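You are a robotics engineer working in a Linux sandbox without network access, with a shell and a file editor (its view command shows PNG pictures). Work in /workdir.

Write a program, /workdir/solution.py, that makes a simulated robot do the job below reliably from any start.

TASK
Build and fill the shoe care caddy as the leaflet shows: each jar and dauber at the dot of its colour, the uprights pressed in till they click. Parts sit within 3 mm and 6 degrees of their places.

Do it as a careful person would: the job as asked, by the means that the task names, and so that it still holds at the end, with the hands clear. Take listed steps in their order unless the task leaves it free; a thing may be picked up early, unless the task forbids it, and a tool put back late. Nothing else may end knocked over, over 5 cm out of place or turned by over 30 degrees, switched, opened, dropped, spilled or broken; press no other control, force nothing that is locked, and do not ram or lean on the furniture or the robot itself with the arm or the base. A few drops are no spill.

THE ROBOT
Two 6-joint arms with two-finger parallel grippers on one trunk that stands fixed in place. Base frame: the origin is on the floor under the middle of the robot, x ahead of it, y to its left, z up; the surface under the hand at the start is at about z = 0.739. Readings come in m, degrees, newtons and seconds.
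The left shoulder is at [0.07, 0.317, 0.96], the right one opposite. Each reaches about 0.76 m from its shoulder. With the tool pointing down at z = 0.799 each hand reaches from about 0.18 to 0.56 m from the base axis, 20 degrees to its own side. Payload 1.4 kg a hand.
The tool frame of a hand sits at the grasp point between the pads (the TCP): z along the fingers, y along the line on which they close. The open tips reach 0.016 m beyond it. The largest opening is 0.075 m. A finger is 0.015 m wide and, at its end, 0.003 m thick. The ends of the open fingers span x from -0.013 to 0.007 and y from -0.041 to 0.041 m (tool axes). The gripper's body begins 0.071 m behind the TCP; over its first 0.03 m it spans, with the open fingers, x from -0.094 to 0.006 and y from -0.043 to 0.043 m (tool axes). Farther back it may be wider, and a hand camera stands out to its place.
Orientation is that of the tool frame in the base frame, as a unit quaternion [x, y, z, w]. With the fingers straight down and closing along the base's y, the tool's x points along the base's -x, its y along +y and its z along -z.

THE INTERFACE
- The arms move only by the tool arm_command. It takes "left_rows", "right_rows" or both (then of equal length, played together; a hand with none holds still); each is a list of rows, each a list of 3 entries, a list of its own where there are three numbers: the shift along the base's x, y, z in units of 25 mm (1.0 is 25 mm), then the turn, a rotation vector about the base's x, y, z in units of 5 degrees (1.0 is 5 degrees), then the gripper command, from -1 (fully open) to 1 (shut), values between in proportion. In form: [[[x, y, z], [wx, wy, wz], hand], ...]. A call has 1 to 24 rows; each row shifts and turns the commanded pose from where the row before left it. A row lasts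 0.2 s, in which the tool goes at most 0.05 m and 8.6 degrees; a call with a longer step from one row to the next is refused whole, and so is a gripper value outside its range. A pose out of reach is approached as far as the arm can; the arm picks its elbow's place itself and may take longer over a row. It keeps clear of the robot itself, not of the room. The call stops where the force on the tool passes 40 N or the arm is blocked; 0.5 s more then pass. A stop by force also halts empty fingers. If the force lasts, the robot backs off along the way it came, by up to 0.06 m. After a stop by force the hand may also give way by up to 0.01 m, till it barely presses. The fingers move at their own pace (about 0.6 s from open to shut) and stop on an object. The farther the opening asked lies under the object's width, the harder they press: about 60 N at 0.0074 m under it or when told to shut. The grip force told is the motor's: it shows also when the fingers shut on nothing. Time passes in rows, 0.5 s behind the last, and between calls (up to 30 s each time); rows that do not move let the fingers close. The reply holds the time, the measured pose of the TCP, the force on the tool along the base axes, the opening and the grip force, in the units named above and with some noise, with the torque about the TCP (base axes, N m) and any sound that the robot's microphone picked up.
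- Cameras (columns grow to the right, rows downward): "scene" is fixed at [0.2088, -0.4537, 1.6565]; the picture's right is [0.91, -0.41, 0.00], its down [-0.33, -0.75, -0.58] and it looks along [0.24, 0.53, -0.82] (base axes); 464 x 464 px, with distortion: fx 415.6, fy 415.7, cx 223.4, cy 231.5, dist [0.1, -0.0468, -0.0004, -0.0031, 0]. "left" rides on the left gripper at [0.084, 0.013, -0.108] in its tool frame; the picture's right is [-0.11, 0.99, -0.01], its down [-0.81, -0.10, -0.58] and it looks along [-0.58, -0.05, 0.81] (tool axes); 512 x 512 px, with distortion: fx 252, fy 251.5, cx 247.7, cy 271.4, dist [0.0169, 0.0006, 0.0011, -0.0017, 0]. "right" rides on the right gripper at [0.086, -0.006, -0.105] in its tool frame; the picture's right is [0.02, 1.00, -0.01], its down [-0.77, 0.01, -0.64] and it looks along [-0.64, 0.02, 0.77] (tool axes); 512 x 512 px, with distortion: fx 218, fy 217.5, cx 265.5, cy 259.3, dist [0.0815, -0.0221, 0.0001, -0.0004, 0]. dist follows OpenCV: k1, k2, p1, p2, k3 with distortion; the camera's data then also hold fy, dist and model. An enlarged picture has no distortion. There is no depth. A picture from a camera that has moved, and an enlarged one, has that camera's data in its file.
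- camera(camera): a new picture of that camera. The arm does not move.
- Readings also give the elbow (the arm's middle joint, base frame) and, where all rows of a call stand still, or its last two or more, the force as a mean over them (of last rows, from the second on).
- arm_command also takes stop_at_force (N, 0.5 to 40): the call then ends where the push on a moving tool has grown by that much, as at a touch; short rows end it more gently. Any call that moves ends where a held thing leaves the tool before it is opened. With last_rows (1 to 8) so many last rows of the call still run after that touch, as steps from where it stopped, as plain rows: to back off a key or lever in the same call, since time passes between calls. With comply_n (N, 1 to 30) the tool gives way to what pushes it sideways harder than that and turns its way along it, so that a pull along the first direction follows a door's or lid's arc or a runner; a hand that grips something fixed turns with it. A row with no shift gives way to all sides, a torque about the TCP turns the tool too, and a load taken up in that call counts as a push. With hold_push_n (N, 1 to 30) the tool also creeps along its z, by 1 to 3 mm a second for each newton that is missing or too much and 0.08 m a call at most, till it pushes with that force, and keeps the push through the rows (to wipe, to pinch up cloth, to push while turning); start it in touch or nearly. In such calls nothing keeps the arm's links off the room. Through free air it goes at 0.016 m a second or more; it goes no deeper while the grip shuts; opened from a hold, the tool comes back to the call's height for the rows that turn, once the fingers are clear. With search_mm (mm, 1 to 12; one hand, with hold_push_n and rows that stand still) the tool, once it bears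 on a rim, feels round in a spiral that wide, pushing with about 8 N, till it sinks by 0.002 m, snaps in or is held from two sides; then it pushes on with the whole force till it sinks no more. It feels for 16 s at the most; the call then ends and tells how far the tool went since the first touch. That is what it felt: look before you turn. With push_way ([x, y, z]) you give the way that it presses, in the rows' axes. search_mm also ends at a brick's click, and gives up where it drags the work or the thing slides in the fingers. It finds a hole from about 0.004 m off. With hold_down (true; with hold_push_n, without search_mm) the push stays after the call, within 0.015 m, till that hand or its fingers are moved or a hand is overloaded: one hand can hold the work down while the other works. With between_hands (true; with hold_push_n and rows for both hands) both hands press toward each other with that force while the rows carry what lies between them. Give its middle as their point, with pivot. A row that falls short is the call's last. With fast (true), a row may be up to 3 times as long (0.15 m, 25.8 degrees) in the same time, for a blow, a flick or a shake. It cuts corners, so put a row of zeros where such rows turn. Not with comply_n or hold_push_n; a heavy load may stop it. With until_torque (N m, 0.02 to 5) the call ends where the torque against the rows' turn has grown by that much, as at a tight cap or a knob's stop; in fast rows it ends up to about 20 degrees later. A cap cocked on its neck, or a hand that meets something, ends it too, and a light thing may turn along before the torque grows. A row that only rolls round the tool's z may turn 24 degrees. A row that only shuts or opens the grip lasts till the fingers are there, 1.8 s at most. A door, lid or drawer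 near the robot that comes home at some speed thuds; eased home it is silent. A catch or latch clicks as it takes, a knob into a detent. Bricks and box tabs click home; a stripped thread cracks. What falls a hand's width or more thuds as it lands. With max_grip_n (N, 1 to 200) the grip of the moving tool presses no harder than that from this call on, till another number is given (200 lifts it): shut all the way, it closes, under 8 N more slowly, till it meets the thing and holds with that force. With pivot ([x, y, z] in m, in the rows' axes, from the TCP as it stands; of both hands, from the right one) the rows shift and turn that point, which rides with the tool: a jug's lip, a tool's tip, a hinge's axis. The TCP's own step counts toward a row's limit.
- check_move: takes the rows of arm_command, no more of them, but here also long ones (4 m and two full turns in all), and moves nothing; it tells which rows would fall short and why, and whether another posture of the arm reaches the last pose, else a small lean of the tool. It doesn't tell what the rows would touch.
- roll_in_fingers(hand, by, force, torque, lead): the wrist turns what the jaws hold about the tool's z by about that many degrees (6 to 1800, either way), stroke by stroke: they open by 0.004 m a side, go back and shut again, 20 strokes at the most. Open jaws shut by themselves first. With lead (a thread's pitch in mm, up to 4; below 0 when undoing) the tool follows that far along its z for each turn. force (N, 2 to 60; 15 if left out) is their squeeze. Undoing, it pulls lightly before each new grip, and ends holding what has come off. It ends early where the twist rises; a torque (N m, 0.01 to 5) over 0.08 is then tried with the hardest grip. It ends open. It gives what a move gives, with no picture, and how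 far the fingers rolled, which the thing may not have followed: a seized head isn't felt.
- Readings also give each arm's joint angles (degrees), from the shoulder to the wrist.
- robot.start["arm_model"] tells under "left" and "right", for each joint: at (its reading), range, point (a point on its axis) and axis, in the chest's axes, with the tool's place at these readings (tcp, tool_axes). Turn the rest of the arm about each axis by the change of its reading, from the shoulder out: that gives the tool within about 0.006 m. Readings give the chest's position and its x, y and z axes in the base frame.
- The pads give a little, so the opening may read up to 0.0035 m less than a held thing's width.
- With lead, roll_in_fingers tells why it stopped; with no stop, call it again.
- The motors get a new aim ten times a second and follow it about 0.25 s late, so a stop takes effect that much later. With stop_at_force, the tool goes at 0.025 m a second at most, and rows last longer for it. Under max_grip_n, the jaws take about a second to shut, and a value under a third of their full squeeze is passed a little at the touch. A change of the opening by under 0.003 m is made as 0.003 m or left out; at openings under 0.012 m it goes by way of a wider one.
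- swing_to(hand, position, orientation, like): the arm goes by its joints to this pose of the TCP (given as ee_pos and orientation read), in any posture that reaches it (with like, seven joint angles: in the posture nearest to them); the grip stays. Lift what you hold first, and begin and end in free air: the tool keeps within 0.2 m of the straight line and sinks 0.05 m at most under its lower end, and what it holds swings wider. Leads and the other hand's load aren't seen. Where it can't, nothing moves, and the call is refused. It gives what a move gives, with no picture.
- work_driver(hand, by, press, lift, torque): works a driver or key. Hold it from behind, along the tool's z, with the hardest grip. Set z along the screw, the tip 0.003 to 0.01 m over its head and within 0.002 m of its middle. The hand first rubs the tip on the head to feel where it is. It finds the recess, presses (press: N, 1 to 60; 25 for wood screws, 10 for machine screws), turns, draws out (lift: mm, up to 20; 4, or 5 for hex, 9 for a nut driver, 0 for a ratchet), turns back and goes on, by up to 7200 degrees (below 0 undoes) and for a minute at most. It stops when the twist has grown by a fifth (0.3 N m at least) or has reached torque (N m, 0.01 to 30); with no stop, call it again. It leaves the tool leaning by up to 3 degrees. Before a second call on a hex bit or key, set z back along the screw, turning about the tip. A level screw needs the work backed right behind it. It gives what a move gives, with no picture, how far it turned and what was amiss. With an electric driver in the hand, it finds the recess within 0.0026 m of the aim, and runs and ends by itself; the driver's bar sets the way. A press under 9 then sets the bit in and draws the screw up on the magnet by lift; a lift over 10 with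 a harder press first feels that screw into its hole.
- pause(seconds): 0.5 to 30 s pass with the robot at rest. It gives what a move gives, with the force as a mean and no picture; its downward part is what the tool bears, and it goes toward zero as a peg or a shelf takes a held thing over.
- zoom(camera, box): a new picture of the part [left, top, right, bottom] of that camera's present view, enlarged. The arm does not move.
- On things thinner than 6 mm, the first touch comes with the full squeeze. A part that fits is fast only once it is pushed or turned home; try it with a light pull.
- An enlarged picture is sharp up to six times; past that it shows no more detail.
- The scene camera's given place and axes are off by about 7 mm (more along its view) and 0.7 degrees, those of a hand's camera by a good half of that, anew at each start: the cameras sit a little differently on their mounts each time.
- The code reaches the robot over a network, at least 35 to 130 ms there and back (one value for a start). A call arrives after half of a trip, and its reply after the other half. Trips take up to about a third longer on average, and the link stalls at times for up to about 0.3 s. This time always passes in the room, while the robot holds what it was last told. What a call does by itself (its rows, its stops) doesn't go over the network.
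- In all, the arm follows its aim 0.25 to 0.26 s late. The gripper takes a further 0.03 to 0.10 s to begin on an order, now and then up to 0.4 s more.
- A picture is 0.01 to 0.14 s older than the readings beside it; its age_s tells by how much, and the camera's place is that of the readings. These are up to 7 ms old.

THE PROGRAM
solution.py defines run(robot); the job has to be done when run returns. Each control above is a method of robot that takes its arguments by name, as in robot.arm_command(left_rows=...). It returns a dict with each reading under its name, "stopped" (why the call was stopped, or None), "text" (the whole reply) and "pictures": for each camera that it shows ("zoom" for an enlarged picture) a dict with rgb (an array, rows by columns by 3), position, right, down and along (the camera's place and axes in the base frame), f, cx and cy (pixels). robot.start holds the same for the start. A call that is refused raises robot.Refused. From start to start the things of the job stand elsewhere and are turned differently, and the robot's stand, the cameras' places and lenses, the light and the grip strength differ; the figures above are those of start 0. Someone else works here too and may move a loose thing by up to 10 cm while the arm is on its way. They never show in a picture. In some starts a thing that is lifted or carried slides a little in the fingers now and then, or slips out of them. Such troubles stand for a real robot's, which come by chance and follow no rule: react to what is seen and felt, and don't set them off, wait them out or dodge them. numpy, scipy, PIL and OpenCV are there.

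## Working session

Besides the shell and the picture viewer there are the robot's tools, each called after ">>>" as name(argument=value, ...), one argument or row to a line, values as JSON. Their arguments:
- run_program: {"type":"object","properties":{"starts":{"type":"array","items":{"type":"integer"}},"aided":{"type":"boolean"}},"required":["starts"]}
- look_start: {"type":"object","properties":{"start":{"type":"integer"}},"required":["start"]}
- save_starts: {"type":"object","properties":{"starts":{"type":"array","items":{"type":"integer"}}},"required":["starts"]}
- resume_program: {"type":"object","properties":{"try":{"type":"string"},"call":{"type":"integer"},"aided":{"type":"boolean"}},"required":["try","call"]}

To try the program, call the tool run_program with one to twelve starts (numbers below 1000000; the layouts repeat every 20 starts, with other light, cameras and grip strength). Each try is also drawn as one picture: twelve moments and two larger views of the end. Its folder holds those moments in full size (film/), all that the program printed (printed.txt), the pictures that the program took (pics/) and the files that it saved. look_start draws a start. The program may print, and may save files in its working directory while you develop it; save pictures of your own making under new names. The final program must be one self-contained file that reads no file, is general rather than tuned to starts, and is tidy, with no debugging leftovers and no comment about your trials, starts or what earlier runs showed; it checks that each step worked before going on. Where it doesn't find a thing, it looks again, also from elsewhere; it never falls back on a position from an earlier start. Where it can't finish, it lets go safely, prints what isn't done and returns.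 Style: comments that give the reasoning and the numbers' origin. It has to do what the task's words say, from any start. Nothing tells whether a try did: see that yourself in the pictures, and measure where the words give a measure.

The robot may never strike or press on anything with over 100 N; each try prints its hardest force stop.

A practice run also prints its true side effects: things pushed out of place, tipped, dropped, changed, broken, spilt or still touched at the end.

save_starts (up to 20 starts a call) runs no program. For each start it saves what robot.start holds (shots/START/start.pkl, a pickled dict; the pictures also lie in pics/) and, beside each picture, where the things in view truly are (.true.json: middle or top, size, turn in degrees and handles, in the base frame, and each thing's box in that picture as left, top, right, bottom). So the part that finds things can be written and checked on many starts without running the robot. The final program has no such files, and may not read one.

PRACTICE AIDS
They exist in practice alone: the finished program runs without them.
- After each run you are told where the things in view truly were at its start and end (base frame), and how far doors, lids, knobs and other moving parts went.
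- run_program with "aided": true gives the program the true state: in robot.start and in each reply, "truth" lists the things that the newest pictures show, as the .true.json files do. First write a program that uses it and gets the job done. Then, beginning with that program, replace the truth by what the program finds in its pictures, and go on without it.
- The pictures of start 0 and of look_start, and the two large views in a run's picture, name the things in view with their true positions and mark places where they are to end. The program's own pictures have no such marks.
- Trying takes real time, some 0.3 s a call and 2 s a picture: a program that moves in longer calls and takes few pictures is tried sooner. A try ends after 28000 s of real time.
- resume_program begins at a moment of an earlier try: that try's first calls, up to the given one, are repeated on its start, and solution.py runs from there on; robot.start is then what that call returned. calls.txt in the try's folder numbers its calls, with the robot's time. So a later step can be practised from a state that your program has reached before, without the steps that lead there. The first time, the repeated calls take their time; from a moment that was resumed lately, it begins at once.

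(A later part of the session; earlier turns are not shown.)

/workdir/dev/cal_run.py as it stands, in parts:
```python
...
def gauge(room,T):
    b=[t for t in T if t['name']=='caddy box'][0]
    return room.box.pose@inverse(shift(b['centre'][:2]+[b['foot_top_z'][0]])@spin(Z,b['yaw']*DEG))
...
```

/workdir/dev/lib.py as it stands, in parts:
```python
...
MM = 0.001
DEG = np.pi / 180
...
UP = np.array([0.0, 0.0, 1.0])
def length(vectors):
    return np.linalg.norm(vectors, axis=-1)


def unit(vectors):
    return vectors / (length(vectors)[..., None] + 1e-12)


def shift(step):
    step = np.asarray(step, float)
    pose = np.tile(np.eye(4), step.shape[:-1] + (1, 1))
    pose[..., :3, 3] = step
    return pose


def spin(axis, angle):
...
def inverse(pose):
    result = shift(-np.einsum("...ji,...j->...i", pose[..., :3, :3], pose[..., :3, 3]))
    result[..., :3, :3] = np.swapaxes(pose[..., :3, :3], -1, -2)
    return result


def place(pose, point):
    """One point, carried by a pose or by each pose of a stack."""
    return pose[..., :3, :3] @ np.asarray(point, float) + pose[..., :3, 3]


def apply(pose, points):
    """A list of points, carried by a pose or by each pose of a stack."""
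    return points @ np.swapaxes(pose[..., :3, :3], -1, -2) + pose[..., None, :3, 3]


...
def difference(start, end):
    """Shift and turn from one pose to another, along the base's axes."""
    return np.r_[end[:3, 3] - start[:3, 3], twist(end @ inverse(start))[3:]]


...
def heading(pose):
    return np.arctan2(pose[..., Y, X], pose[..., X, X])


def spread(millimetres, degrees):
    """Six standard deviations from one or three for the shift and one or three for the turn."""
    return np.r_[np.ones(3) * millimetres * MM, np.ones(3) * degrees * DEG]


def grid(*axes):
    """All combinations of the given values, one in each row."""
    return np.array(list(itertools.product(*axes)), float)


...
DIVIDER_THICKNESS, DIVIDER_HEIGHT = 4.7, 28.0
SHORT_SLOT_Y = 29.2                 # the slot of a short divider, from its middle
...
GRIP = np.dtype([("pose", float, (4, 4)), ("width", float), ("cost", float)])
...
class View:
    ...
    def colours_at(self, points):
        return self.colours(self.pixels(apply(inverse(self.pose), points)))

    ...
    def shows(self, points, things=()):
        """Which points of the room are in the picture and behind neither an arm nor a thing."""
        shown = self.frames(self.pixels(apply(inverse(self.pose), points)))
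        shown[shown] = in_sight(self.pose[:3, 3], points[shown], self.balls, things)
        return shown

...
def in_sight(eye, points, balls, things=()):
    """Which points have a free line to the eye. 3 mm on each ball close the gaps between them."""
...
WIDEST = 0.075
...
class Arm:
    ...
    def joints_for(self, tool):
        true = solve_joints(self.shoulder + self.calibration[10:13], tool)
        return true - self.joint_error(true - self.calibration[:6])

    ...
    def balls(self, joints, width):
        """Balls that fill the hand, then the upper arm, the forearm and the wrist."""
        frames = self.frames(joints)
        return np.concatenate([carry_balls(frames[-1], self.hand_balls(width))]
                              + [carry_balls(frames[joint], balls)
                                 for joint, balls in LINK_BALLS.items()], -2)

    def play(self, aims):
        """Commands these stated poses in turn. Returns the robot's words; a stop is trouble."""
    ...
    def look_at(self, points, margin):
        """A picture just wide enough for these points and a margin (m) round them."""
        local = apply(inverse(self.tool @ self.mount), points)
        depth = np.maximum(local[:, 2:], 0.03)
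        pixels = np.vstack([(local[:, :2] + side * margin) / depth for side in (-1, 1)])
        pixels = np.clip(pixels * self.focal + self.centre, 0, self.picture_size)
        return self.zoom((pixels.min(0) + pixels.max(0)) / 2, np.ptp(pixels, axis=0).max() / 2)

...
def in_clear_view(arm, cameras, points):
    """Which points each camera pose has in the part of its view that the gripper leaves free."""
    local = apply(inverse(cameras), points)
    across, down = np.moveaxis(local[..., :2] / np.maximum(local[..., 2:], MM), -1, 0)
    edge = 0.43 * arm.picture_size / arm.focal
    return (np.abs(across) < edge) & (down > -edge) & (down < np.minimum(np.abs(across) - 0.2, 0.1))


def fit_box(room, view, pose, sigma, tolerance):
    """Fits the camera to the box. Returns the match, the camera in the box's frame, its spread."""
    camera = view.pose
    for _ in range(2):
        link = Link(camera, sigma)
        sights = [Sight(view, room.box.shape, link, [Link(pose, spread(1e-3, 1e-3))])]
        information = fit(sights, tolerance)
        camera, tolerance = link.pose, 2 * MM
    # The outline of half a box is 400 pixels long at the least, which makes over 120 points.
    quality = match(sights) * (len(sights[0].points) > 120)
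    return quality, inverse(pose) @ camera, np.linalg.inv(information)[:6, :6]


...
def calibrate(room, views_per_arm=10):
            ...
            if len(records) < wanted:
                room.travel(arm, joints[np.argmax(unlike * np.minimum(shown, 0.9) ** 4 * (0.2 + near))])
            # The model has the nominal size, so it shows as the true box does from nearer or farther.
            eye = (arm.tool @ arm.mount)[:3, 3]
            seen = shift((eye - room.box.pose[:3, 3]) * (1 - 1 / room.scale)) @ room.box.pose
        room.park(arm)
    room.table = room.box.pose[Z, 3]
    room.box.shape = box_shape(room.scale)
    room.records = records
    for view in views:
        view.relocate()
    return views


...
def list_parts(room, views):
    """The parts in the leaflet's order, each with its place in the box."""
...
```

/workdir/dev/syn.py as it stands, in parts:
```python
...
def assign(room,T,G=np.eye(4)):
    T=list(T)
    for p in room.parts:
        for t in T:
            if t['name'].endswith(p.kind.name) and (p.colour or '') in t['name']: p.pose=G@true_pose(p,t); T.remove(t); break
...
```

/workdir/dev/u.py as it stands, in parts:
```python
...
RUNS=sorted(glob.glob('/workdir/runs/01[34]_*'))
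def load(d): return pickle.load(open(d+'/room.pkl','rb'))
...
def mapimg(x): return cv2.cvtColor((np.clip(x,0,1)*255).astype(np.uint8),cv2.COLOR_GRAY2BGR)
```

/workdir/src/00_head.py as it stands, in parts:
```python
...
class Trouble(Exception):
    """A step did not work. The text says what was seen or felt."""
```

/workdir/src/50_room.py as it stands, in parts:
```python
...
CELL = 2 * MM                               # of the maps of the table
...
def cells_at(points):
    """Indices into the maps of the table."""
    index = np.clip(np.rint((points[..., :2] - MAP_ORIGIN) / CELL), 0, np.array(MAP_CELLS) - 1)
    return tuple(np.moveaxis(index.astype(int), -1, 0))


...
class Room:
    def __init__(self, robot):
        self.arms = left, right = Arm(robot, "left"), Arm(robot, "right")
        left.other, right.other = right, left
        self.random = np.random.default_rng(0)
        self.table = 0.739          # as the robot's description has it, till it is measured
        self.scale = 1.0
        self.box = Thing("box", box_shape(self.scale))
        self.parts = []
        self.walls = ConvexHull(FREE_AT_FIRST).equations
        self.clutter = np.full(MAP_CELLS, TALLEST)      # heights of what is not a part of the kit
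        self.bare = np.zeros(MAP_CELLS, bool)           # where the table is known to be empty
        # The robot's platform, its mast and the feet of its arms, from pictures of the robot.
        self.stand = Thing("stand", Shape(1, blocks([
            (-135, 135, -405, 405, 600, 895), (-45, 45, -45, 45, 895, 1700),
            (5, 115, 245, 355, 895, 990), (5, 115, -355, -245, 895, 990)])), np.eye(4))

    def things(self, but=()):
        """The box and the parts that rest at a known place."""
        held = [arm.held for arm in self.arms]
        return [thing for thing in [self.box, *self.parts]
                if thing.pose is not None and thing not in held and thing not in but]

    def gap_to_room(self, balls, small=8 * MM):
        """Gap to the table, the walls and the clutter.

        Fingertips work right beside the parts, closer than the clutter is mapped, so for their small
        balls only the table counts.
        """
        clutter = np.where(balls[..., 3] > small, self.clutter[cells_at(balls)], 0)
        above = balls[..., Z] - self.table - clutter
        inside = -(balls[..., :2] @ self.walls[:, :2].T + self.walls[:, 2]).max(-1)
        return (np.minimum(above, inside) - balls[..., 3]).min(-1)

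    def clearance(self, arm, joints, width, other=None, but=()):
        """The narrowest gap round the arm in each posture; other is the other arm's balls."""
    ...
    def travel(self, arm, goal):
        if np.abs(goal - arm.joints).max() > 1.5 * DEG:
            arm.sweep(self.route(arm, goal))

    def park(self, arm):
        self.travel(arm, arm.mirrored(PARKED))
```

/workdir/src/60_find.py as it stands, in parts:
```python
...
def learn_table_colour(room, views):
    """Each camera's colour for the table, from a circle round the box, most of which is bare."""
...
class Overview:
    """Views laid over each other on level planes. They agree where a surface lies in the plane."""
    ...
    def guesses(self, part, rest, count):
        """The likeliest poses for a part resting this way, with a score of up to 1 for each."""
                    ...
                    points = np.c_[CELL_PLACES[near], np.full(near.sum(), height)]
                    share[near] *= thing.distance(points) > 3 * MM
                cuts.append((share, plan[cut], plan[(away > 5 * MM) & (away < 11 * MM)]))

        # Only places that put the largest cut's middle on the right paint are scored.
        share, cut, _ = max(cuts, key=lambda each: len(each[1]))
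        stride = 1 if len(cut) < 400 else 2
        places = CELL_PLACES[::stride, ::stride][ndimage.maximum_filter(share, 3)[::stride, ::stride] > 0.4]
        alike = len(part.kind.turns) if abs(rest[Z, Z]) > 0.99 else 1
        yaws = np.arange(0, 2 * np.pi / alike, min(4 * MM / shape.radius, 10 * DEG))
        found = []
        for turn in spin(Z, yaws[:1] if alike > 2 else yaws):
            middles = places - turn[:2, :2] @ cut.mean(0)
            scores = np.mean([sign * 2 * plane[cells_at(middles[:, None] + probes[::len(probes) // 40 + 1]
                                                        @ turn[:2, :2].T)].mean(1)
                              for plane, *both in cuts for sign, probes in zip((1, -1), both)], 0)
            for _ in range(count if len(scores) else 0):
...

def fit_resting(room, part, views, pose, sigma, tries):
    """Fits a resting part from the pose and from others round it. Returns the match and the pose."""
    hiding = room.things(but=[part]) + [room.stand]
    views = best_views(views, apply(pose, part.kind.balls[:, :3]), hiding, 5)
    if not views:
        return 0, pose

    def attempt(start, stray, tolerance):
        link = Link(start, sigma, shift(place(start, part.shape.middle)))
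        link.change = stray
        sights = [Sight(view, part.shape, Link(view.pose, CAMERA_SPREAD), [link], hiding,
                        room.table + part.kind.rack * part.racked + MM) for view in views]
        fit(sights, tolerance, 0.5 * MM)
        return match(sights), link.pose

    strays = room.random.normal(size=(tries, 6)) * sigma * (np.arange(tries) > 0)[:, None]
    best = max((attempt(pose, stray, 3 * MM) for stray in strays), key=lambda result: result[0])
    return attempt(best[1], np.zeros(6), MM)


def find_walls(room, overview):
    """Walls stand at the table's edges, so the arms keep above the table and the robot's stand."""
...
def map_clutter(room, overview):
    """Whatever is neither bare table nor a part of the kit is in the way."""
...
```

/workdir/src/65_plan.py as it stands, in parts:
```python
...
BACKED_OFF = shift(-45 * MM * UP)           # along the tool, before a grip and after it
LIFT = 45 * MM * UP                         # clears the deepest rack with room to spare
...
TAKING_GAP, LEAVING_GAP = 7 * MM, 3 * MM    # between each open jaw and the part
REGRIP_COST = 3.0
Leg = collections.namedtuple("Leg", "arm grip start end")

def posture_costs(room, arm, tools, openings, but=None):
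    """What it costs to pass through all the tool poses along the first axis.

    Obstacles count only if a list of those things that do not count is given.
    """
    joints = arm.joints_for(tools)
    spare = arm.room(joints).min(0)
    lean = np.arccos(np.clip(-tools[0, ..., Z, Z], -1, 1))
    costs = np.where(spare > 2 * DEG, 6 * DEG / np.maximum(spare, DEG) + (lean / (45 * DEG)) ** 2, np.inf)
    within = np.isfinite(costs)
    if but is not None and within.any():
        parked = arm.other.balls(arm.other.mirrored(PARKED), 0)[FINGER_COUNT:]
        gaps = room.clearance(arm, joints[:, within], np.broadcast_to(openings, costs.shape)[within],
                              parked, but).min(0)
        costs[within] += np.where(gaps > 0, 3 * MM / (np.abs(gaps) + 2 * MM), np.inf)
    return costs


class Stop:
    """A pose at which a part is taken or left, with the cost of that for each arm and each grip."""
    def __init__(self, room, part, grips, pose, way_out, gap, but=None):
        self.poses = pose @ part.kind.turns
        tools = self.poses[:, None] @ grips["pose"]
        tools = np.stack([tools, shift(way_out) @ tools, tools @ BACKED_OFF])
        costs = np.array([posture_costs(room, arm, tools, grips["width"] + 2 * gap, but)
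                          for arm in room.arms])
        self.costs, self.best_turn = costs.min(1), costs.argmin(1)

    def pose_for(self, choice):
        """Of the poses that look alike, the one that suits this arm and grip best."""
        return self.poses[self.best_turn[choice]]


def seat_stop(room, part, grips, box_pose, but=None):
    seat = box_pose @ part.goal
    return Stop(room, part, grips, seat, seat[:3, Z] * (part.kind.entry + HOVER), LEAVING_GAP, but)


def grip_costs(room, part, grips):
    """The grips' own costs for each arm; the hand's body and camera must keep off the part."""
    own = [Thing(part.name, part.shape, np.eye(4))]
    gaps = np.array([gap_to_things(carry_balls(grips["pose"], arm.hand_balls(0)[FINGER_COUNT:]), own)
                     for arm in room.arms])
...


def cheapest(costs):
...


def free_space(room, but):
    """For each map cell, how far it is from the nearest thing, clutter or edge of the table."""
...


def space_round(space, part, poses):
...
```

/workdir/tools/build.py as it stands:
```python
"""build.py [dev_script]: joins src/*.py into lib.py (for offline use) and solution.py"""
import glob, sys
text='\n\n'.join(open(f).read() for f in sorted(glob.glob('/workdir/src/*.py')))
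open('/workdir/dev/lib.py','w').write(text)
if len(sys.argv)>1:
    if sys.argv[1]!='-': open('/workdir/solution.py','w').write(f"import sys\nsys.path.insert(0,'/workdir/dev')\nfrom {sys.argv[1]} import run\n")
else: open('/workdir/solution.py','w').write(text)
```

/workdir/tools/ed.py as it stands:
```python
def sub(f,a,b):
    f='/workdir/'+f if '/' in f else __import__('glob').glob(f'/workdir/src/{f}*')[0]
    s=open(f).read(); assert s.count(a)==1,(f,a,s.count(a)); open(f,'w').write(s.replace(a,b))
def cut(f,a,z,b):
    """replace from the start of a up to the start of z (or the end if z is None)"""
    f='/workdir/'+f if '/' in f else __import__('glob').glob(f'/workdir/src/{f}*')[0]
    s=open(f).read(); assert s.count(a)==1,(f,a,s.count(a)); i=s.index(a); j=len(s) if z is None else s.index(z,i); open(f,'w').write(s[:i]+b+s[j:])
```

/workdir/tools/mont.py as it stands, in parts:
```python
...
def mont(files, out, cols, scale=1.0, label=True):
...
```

```bash
cd /workdir && python - <<'E'
import sys; sys.path.insert(0,'tools')
from ed import *
cut('50','    def gap_to_room(self','        above = ','''    def gap_to_room(self, balls, small=8 * MM):
        """Gap to the table, the walls and the clutter.

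        Fingertips work right beside the parts, closer than the clutter is mapped, so low clutter
        does not count for their small balls.
        """
        clutter = self.clutter[cells_at(balls)]
        clutter = clutter * ((balls[..., 3] > small) | (clutter > 0.07))
''')
sub('50','''    def gap_to_room(self''','''    def move_box(self, pose):
        """Notes a new pose for the box and all that is in it."""
        for part in self.parts:
            if part.done:
                part.pose = pose @ inverse(self.box.pose) @ part.pose
        self.box.pose = pose

    def gap_to_room(self''')
open('src/50_room.py','a').write('''
    def nearer_arm(self, point):
        return min(self.arms, key=lambda arm: length(point - arm.shoulder))
''')
sub('55','''def fit_box(room''','''def viewpoint(room, arm, points, but=(), eyes=(), other=None):
    """A posture with a close and free view of the points, from another side than the given eyes.

    other is a stack of the other arm's balls in the postures that it is about to take; the first
    one is to be seen past.
    """
    target = points.mean(0)
    nearest = 0.19 + length(points - target).max() / 2
    bearing, zenith, roll, up, aside = room.random.uniform(
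        (0, 20, 0, 15, -25), (360, 65, 360, 38, 25), (30000, 5)).T * DEG
    distance = room.random.uniform(nearest, 0.55, len(bearing))
    cameras = (shift(target) @ spin(Z, bearing) @ spin(Y, np.pi - zenith) @ shift(-distance[:, None] * UP)
               @ spin(Z, roll) @ spin(Y, aside) @ spin(X, -up))
    joints = arm.joints_for(cameras @ inverse(arm.mount))
    rays = unit(cameras[:, :3, 3] - target)
    # Near, slanting, at an angle to the other eyes, and with the wrist not far from straight.
    worth = np.sin(zenith) ** 0.5 / distance / (1 + length(joints[:, 4:] * (0.6, 0.3)) ** 2)
    for eye in eyes:
        worth *= length(np.cross(rays, unit(eye - target)))
    if other is None:
        other = arm.other.balls(arm.other.joints, arm.other.width)[None]
    index = np.flatnonzero(arm.room(joints) > 6 * DEG)
    index = index[room.gap_to_room(arm.balls(joints[index], arm.opening)) > 25 * MM][:600]
    index = index[room.clearance(arm, joints[index], arm.opening, np.vstack(other)) > 22 * MM]
    if not len(index):
        raise Trouble(f"no place for the {arm.name} hand to look from")
    hiding = room.things(but)
    shown = [np.mean(in_clear_view(arm, camera, points) & in_sight(camera[:3, 3], points, other[0], hiding))
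             for camera in cameras[index]]
    return joints[index[np.argmax(worth[index] * np.square(shown))]]


def fit_box(room''')
sub('55','    room.records = records\n','')

open('src/60_find.py','a').write('''

def resting_spread(part, millimetres):
    """How far a resting part may be off, given that none of it is off by more than this much.

    Pieces in a rack have a little play. A round piece shows no turn about its own axis.
    """
    reach = length((part.corners - part.middle)[:, :2]).max()
    stands_round = len(part.kind.turns) > 2 and abs(part.pose[Z, Z]) > 0.9
    loose = 1.5 if part.kind.rack else 0.3
    return spread((millimetres, millimetres, loose),
                  (loose, loose, 0.1 if stands_round else millimetres * MM / reach / DEG))


def close_views(room, part, count=2):
    """Enlarged views of a part from different sides."""
    arm = room.nearer_arm(part.middle)
    room.park(arm.other)
    points, views = apply(part.pose, part.kind.balls[:, :3]), []
    for _ in range(count):
        room.travel(arm, viewpoint(room, arm, points, [part], [view.pose[:3, 3] for view in views]))
        views.append(arm.look_at(points, 0.03))
    return views


def slot_evidence(room, part, views):
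    """Above zero if a short divider's slot shows at the end where its pose has it, else below.

    Through the slot one sees the rack or the table, unlike the wood on both sides of it.
    """
    evidence = 0.0
    for view in views:
        face = np.sign(place(inverse(part.pose), view.pose[:3, 3])[X]) * DIVIDER_THICKNESS / 2
        spots = grid([face], SHORT_SLOT_Y + np.array([-5.8, -1.7, 0, 1.7, 5.8]), (11.5, 12.3, 13.1))
        ends = [apply(part.pose, spots * (1, end, 1) * room.scale * MM) for end in (1, -1)]
        if view.shows(np.vstack(ends), room.things([part])).all():
            for sign, points in zip((1, -1), ends):
                colours = np.log(view.colours_at(points) + 8).reshape(5, 3, 3).mean(1)
                evidence += sign * length(colours[1:4, None] - colours[[0, 4]]).min(1).mean()
    return evidence


def find_part(room, overview, part):
    """Sets the part's pose if a close look bears out one of the places that the overview suggests."""
    candidates = []
    for rest in part.kind.rests[:1] if part.racked else part.kind.rests:
        for colour, part.pose in overview.guesses(part, rest, 4):
            edges, pose = fit_resting(room, part, overview.views, resting_spread(part, 3), 3)
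            # The kit is laid out round its box; far things are more likely to be something else.
            candidates.append((colour + edges - 0.5 * length(part.middle - room.box.middle), pose))
    for score, part.pose in sorted(candidates, key=lambda candidate: -candidate[0])[:3]:
        views = close_views(room, part)
        edges, part.pose = fit_resting(room, part, views + overview.views, resting_spread(part, 3), 6)
        print("FIND", part.name, np.round(sorted(c[0] for c in candidates), 2), round(score, 2), round(edges, 2))
        if edges > 0.55:
            if part.kind.name == "short divider" and slot_evidence(room, part, views) < 0:
                part.pose = part.pose @ spin(Z, np.pi)
            return
    part.pose = None


def find_parts(room, views):
    """Finds what is missing, large things first, so that no small one is seen in a piece of them."""
    overview = Overview(room, views)
    find_walls(room, overview)
    for part in sorted(room.parts, key=lambda part: -part.shape.size.prod()):
        if part.pose is None:
            find_part(room, overview, part)
    find_walls(room, overview)
    return overview
''')
sub('60','''def fit_resting(room, part, views, pose, sigma, tries):
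    """Fits a resting part from the pose and from others round it. Returns the match and the pose."""
''','''def fit_resting(room, part, views, sigma, tries):
    """Fits a resting part from its pose and from others round it. Returns the match and the pose."""
    pose = part.pose
''')
sub('60','''        alike = len(part''','''        edges = self.room.table_edges
        places = places[(places @ edges[:, :2].T + edges[:, 2]).max(1) < 0.05]
        alike = len(part''')
sub('50','self.walls = ConvexHull','self.walls = self.table_edges = ConvexHull')

open('src/65_plan.py','a').write('''

def free_poses(room, part, rest, margin):
    """Random poses on the table between the arms that leave this margin round the part."""
    x, y, yaw = room.random.uniform((0.18, -0.45, -np.pi), (0.6, 0.45, np.pi), (12000, 3)).T
    centred = shift(place(rest, part.shape.middle) * (-1, -1, 0)) @ rest
    poses = shift(np.c_[x, y, np.full(len(x), room.table)]) @ spin(Z, yaw) @ centred
    return poses[space_round(free_space(room, [part]), part, poses) > margin]


def plan_carry(room, part, holder=None, but=()):
    """The cost of getting a part into its seat, and the first leg of the way.

    The leg ends at the seat (None) if one grip does it all. Else it ends on the table, where the
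    part can be taken anew, by either hand.
    """
    grips, but = part.kind.grips, [part, *but]
    if holder:
        grips = np.append(grips, np.array((inverse(part.in_hand), holder.width, 0), GRIP))
    own = grip_costs(room, part, grips)
    if holder:
        own[:, -1] = np.inf
        taking = np.full(own.shape, np.inf)
        taking[room.arms.index(holder), -1] = 0
    else:
        start = Stop(room, part, grips, part.pose, LIFT, TAKING_GAP, but)
        taking = start.costs + own
    seating = seat_stop(room, part, grips, room.box.pose, but).costs
    options = [(taking + seating, None)]
    if np.isfinite(taking.min()) and (taking + seating).min() > taking.min() + seating.min() + REGRIP_COST:
        rest = part.kind.rests[1 if part.kind.rack else 0]
        spots = [Stop(room, part, grips, pose, LIFT, TAKING_GAP, but)
                 for pose in free_poses(room, part, rest, 25 * MM)[:80]]
        # Work back from the seat: first with one stop on the table, then with two.
        for _ in range(2):
            onward = [spot.costs + REGRIP_COST + (spot.costs + own + seating).min() for spot in spots]
            seating = np.min([seating, *onward], 0)
        options += [(taking + costs, spot) for costs, spot in zip(onward, spots)]
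    costs, spot = min(options, key=lambda option: option[0].min())
    choice = cheapest(costs)
    return costs[choice], Leg(room.arms[choice[0]], grips[choice[1]],
                              None if holder else start.pose_for(choice), spot and spot.pose_for(choice))


def slide_path(start, end):
    """Poses along a straight slide on the table, no more than 10 mm and 4 degrees apart."""
    change = difference(start, end)
    shares = np.linspace(0, 1, int(max(length(change[:2]) / 0.01, abs(change[5]) / (4 * DEG))) + 2)
    return (shift(start[:3, 3] + shares[:, None] * change[:3] * (1, 1, 0)) @ spin(Z, shares * change[5])
            @ shift(-start[:3, 3]) @ start)


def lane_is_free(space, part, start, end):
    """The lane has to be 10 mm wider than the part, or no tighter than where it starts."""
    margins = space_round(space, part, slide_path(start, end))
    return margins.min() > np.clip(margins[0] - 2 * CELL, 0, 10 * MM)


def slide_leg(room, part, start, end, but=()):
    """The cost of a slide with the best arm and hold for it, and that leg."""
    holds = np.tile(part.kind.holds, len(part.kind.turns))
    holds["pose"] = (part.kind.turns[:, None] @ part.kind.holds["pose"]).reshape(-1, 4, 4)
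    path = slide_path(start, end)
    tools = path[np.linspace(0, len(path) - 1, 6).astype(int), None] @ holds["pose"]
    tools = np.vstack([tools, tools[[0, -1]] @ BACKED_OFF])
    costs = grip_costs(room, part, holds) + [
        posture_costs(room, arm, tools, opening_for(holds, TAKING_GAP), [part, *but]) for arm in room.arms]
    choice = cheapest(costs)
    return costs[choice], Leg(room.arms[choice[0]], holds[choice[1]], start, end)


def plan_draw(room, part, but=()):
    """A slide that brings a far part within easy reach, or None."""
    grips, space = part.kind.grips, free_space(room, [part, *but])
    seating = seat_stop(room, part, grips, room.box.pose).costs + grip_costs(room, part, grips)
    seating = np.minimum(seating, REGRIP_COST)
    ends = [shift(step) @ part.pose for step in room.random.uniform(-0.25, (0, 0.25, 0), (300, 3)) * (1, 1, 0)]
    ends = [end for end in ends if lane_is_free(space, part, part.pose, end)]
    # Each 0.1 m of sliding counts as 1, because the part may stray on the way.
    costs = [(Stop(room, part, grips, end, LIFT, TAKING_GAP).costs + seating).min()
             + length(end[:3, 3] - part.pose[:3, 3]) / 0.1 for end in ends]
    for index in np.argsort(costs)[:20]:
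        cost, leg = slide_leg(room, part, part.pose, ends[index], but)
        if np.isfinite(cost + costs[index]):
            return leg
    return None


def plan_box_move(room):
    """One or two slides that bring the box to where the parts go in with the least trouble."""
    box, space = room.box, free_space(room, [room.box])
    takings = {}
    for part in room.parts:
        if not part.done:
            costs = Stop(room, part, part.kind.grips, part.pose, LIFT, TAKING_GAP, [part, box]).costs
            # A part that is out of reach now will be drawn near, and can then be taken in any way.
            takings[part] = (np.minimum(costs - costs.min(), REGRIP_COST) if costs.min() < np.inf else 0
                             ) + grip_costs(room, part, part.kind.grips)

    def work(pose):
        return sum(min((costs + seat_stop(room, part, part.kind.grips, pose).costs).min(), 50)
                   for part, costs in takings.items())

    poses = free_poses(room, box, np.eye(4), 15 * MM)
    margins = space_round(space, box, poses)
    roomy = [pose for pose in poses[np.argsort(-margins)[:300]] if lane_is_free(space, box, box.pose, pose)]
    stretch = np.maximum(*[length(poses[:, :3, 3] - arm.shoulder) for arm in room.arms])
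    ends = poses[np.argsort(stretch)[:120]]
    costs = np.array([work(end) for end in ends])
    print("BOX", len(poses), work(box.pose), np.sort(costs)[:5].round(1))
    for index in np.argsort(costs)[:np.sum(costs < work(box.pose) - 2)]:
        for halts in [[], *([pose] for pose in roomy[:60])]:
            way = list(itertools.pairwise([box.pose, *halts, ends[index]]))
            if lane_is_free(space, box, *way[-1]):
                prices, legs = zip(*[slide_leg(room, box, *each) for each in way])
                if max(prices) < 5:
                    return legs
    return []
''')
sub('65','grips["width"] + 2 * gap, but)','opening_for(grips, gap), but)')
sub('65','''def posture_costs''','''def opening_for(grips, gap):
    return np.minimum(grips["width"] + 2 * gap * (grips["width"] > 0), WIDEST)


def posture_costs''')
E
python --version
cat > dev/t8.py <<'E'
from syn import *
def real(d):
    room,views,T=load(d); G=gauge(room,T)
    for v in views: v.labels=None
    learn_table_colour(room,views); room.parts=list_parts(room,views); assign(room,T,G); ov=Overview(room,views); find_walls(room,ov); map_clutter(room,ov)
    return room
def plot(room,extra=()):
    im=mapimg(1-room.clutter/.1)
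    for th,P,c in [(t,t.pose,(0,0,255)) for t in room.things()]+list(extra):
        r,k=cells_at(apply(P,th.shape.points)); im[r,k]=c
    return im[::-1,::-1].copy()
if __name__=='__main__':
  ims=[]
  for d in RUNS:
    room=real(d); t0=time.time(); print(d[-7:],[p.colour[:2] for p in room.parts if p.colour],end=' ')
    legs=plan_box_move(room); ex=[(room.box,l.end,c) for l,c in zip(legs[::-1],[(0,160,0),(255,150,0)])]+[(room.box,room.box.pose,(0,0,255))]
    if legs: room.box.pose=legs[-1].end
    print('  ',room.box.pose[:2,3],round(heading(room.box.pose)/DEG),'%.0fs'%(time.time()-t0),end=' '); P={p:p.pose for p in room.parts}
    for p in room.parts:
        c,l=plan_carry(room,p); print(p.kind.name[:2]+l.arm.name[0].upper()+'%.1f'%c+'t'*(l.end is not None),end='')
        if c>4 and len(p.kind.holds):
            l=plan_draw(room,p); print('D' if l else 'noD',end='')
            if l: ex.append((p,l.end,(255,0,255)))
        print(end=' ')
        p.pose=room.box.pose@p.goal; p.done=True
    for p in P: p.pose=P[p]
    print('%.0fs'%(time.time()-t0)); ims.append(plot(room,ex))
  mont(ims,'../tmp/a.png',3,.7)
E
python tools/build.py - && cd dev && python t8.py
```

```text
Python 3.13.15
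start12 ['bl', 'br', 're', 'bl', 'br', 're'] BOX 116 9.758509537345882 [8.9 8.9 8.9 8.9 8.9]
   [ 0.44 -0.29] -136 4s loR0.7 shR3.3 shR1.2 brR1.1 jaL3.4 jaR3.4 jaLinfnoD daR1.7 daR1.2 daR0.8 upR2.1 upR1.3 baR1.2 peR1.3 peR1.2 10s
_start6 ['bl', 'br', 're', 'bl', 'br', 're'] BOX 408 7.7313419198621665 [6.  6.  6.  6.1 6.1]
   [ 0.4  -0.03] 4 4s loR0.7 shR0.8 shR0.8 brR1.2 jaL3.4 jaL1.9 jaL2.3 daL0.8 daL0.8 daL1.0 upL0.9 upL2.6 baLinfD peR1.3 peR1.4 9s
_start1 ['bl', 'br', 're', 'bl', 'br', 're'] BOX 650 16.967993079102904 [6.1 6.1 6.1 6.2 6.2]
   [0.34 0.04] 20 4s loR0.7 shL1.0 shR0.8 brR1.3 jaL2.9 jaL2.3 jaL1.2 daL0.9 daL0.9 daL0.8 upL0.9 upL1.1 baLinfD peR2.5 peR2.5 7s
start13 ['bl', 'br', 're', 'bl', 'br', 're'] BOX 661 10.957623731728708 [4.4 4.4 4.5 4.5 4.5]
   [0.31 0.02] -78 4s loR0.9 shR1.0 shR1.0 brR1.4 jaL1.0 jaL1.0 jaL2.3 daL0.7 daL0.8 daL0.9 upL0.8 upL1.4 baLinfD peR2.4 peR1.9 7s
start17 ['bl', 'br', 're', 'bl', 'br', 're'] BOX 639 8.764870861178904 [7.4 7.4 7.4 7.5 7.5]
   [0.33 0.22] -44 4s loL1.9 shL1.2 shL1.4 brR8.6tD jaL1.2 jaL0.9 jaL2.5 daL0.7 daL0.9 daL0.7 upL0.8 upL0.8 baL1.8 peL2.1 peL2.6 8s
start18 ['bl', 'br', 're', 'bl', 'br', 're'] BOX 208 11.37253639032793 [5.1 5.2 5.2 5.2 5.3]
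   [0.35 0.02] 17 4s loR0.9 shR0.9 shR0.9 brR1.3 jaL2.6 jaL1.6 jaL1.2 daL0.8 daL0.7 daL0.8 upL0.6 upL0.9 baL1.3 peR2.4 peR2.3 6s
start19 ['bl', 'br', 're', 'bl', 'br', 're'] BOX 190 11.146565233424345 [4.7 4.8 5.  5.  5. ]
   [0.32 0.15] -138 4s loL0.8 shL0.8 shL0.8 brR1.4 jaL2.8 jaL1.5 jaL1.4 daL0.8 daL0.7 daL0.9 upL0.8 upL0.7 baLinfD peL1.4 peL2.3 7s
_start2 ['bl', 'br', 're', 'bl', 'br', 're'] BOX 664 16.17047305978404 [7.3 7.3 7.3 7.4 7.4]
   [0.31 0.02] 51 4s loR0.7 shR0.7 shR0.7 brLinfD jaL0.9 jaL6.7D jaL2.2 daL0.8 daL0.8 daL0.8 upL1.2 upL1.0 baR4.2D peR1.4 peR1.5 9s
_start3 ['bl', 'br', 're', 'bl', 'br', 're'] BOX 344 8.173653507905186 [5.9 6.1 6.1 6.1 6.1]
   [ 0.31 -0.02] -99 4s loR0.7 shR0.9 shR0.9 brR1.5 jaL0.9 jaL1.7 jaLinfD daL0.8 daL0.8 daL0.9 upL0.8 upL1.8 baL4.1D peR1.9 peR1.8 8s
_start9 ['bl', 'br', 're', 'bl', 'br', 're'] BOX 301 14.643913757204839 [6.6 6.6 6.6 6.6 6.7]
   [ 0.34 -0.03] 36 4s loR0.7 shR0.9 shR0.8 brR1.2 jaL4.1D jaL2.2 jaL1.0 daL0.9 daL0.8 daL0.8 upL1.1 upL1.0 baR4.0D peR1.3 peR1.4 11s
```

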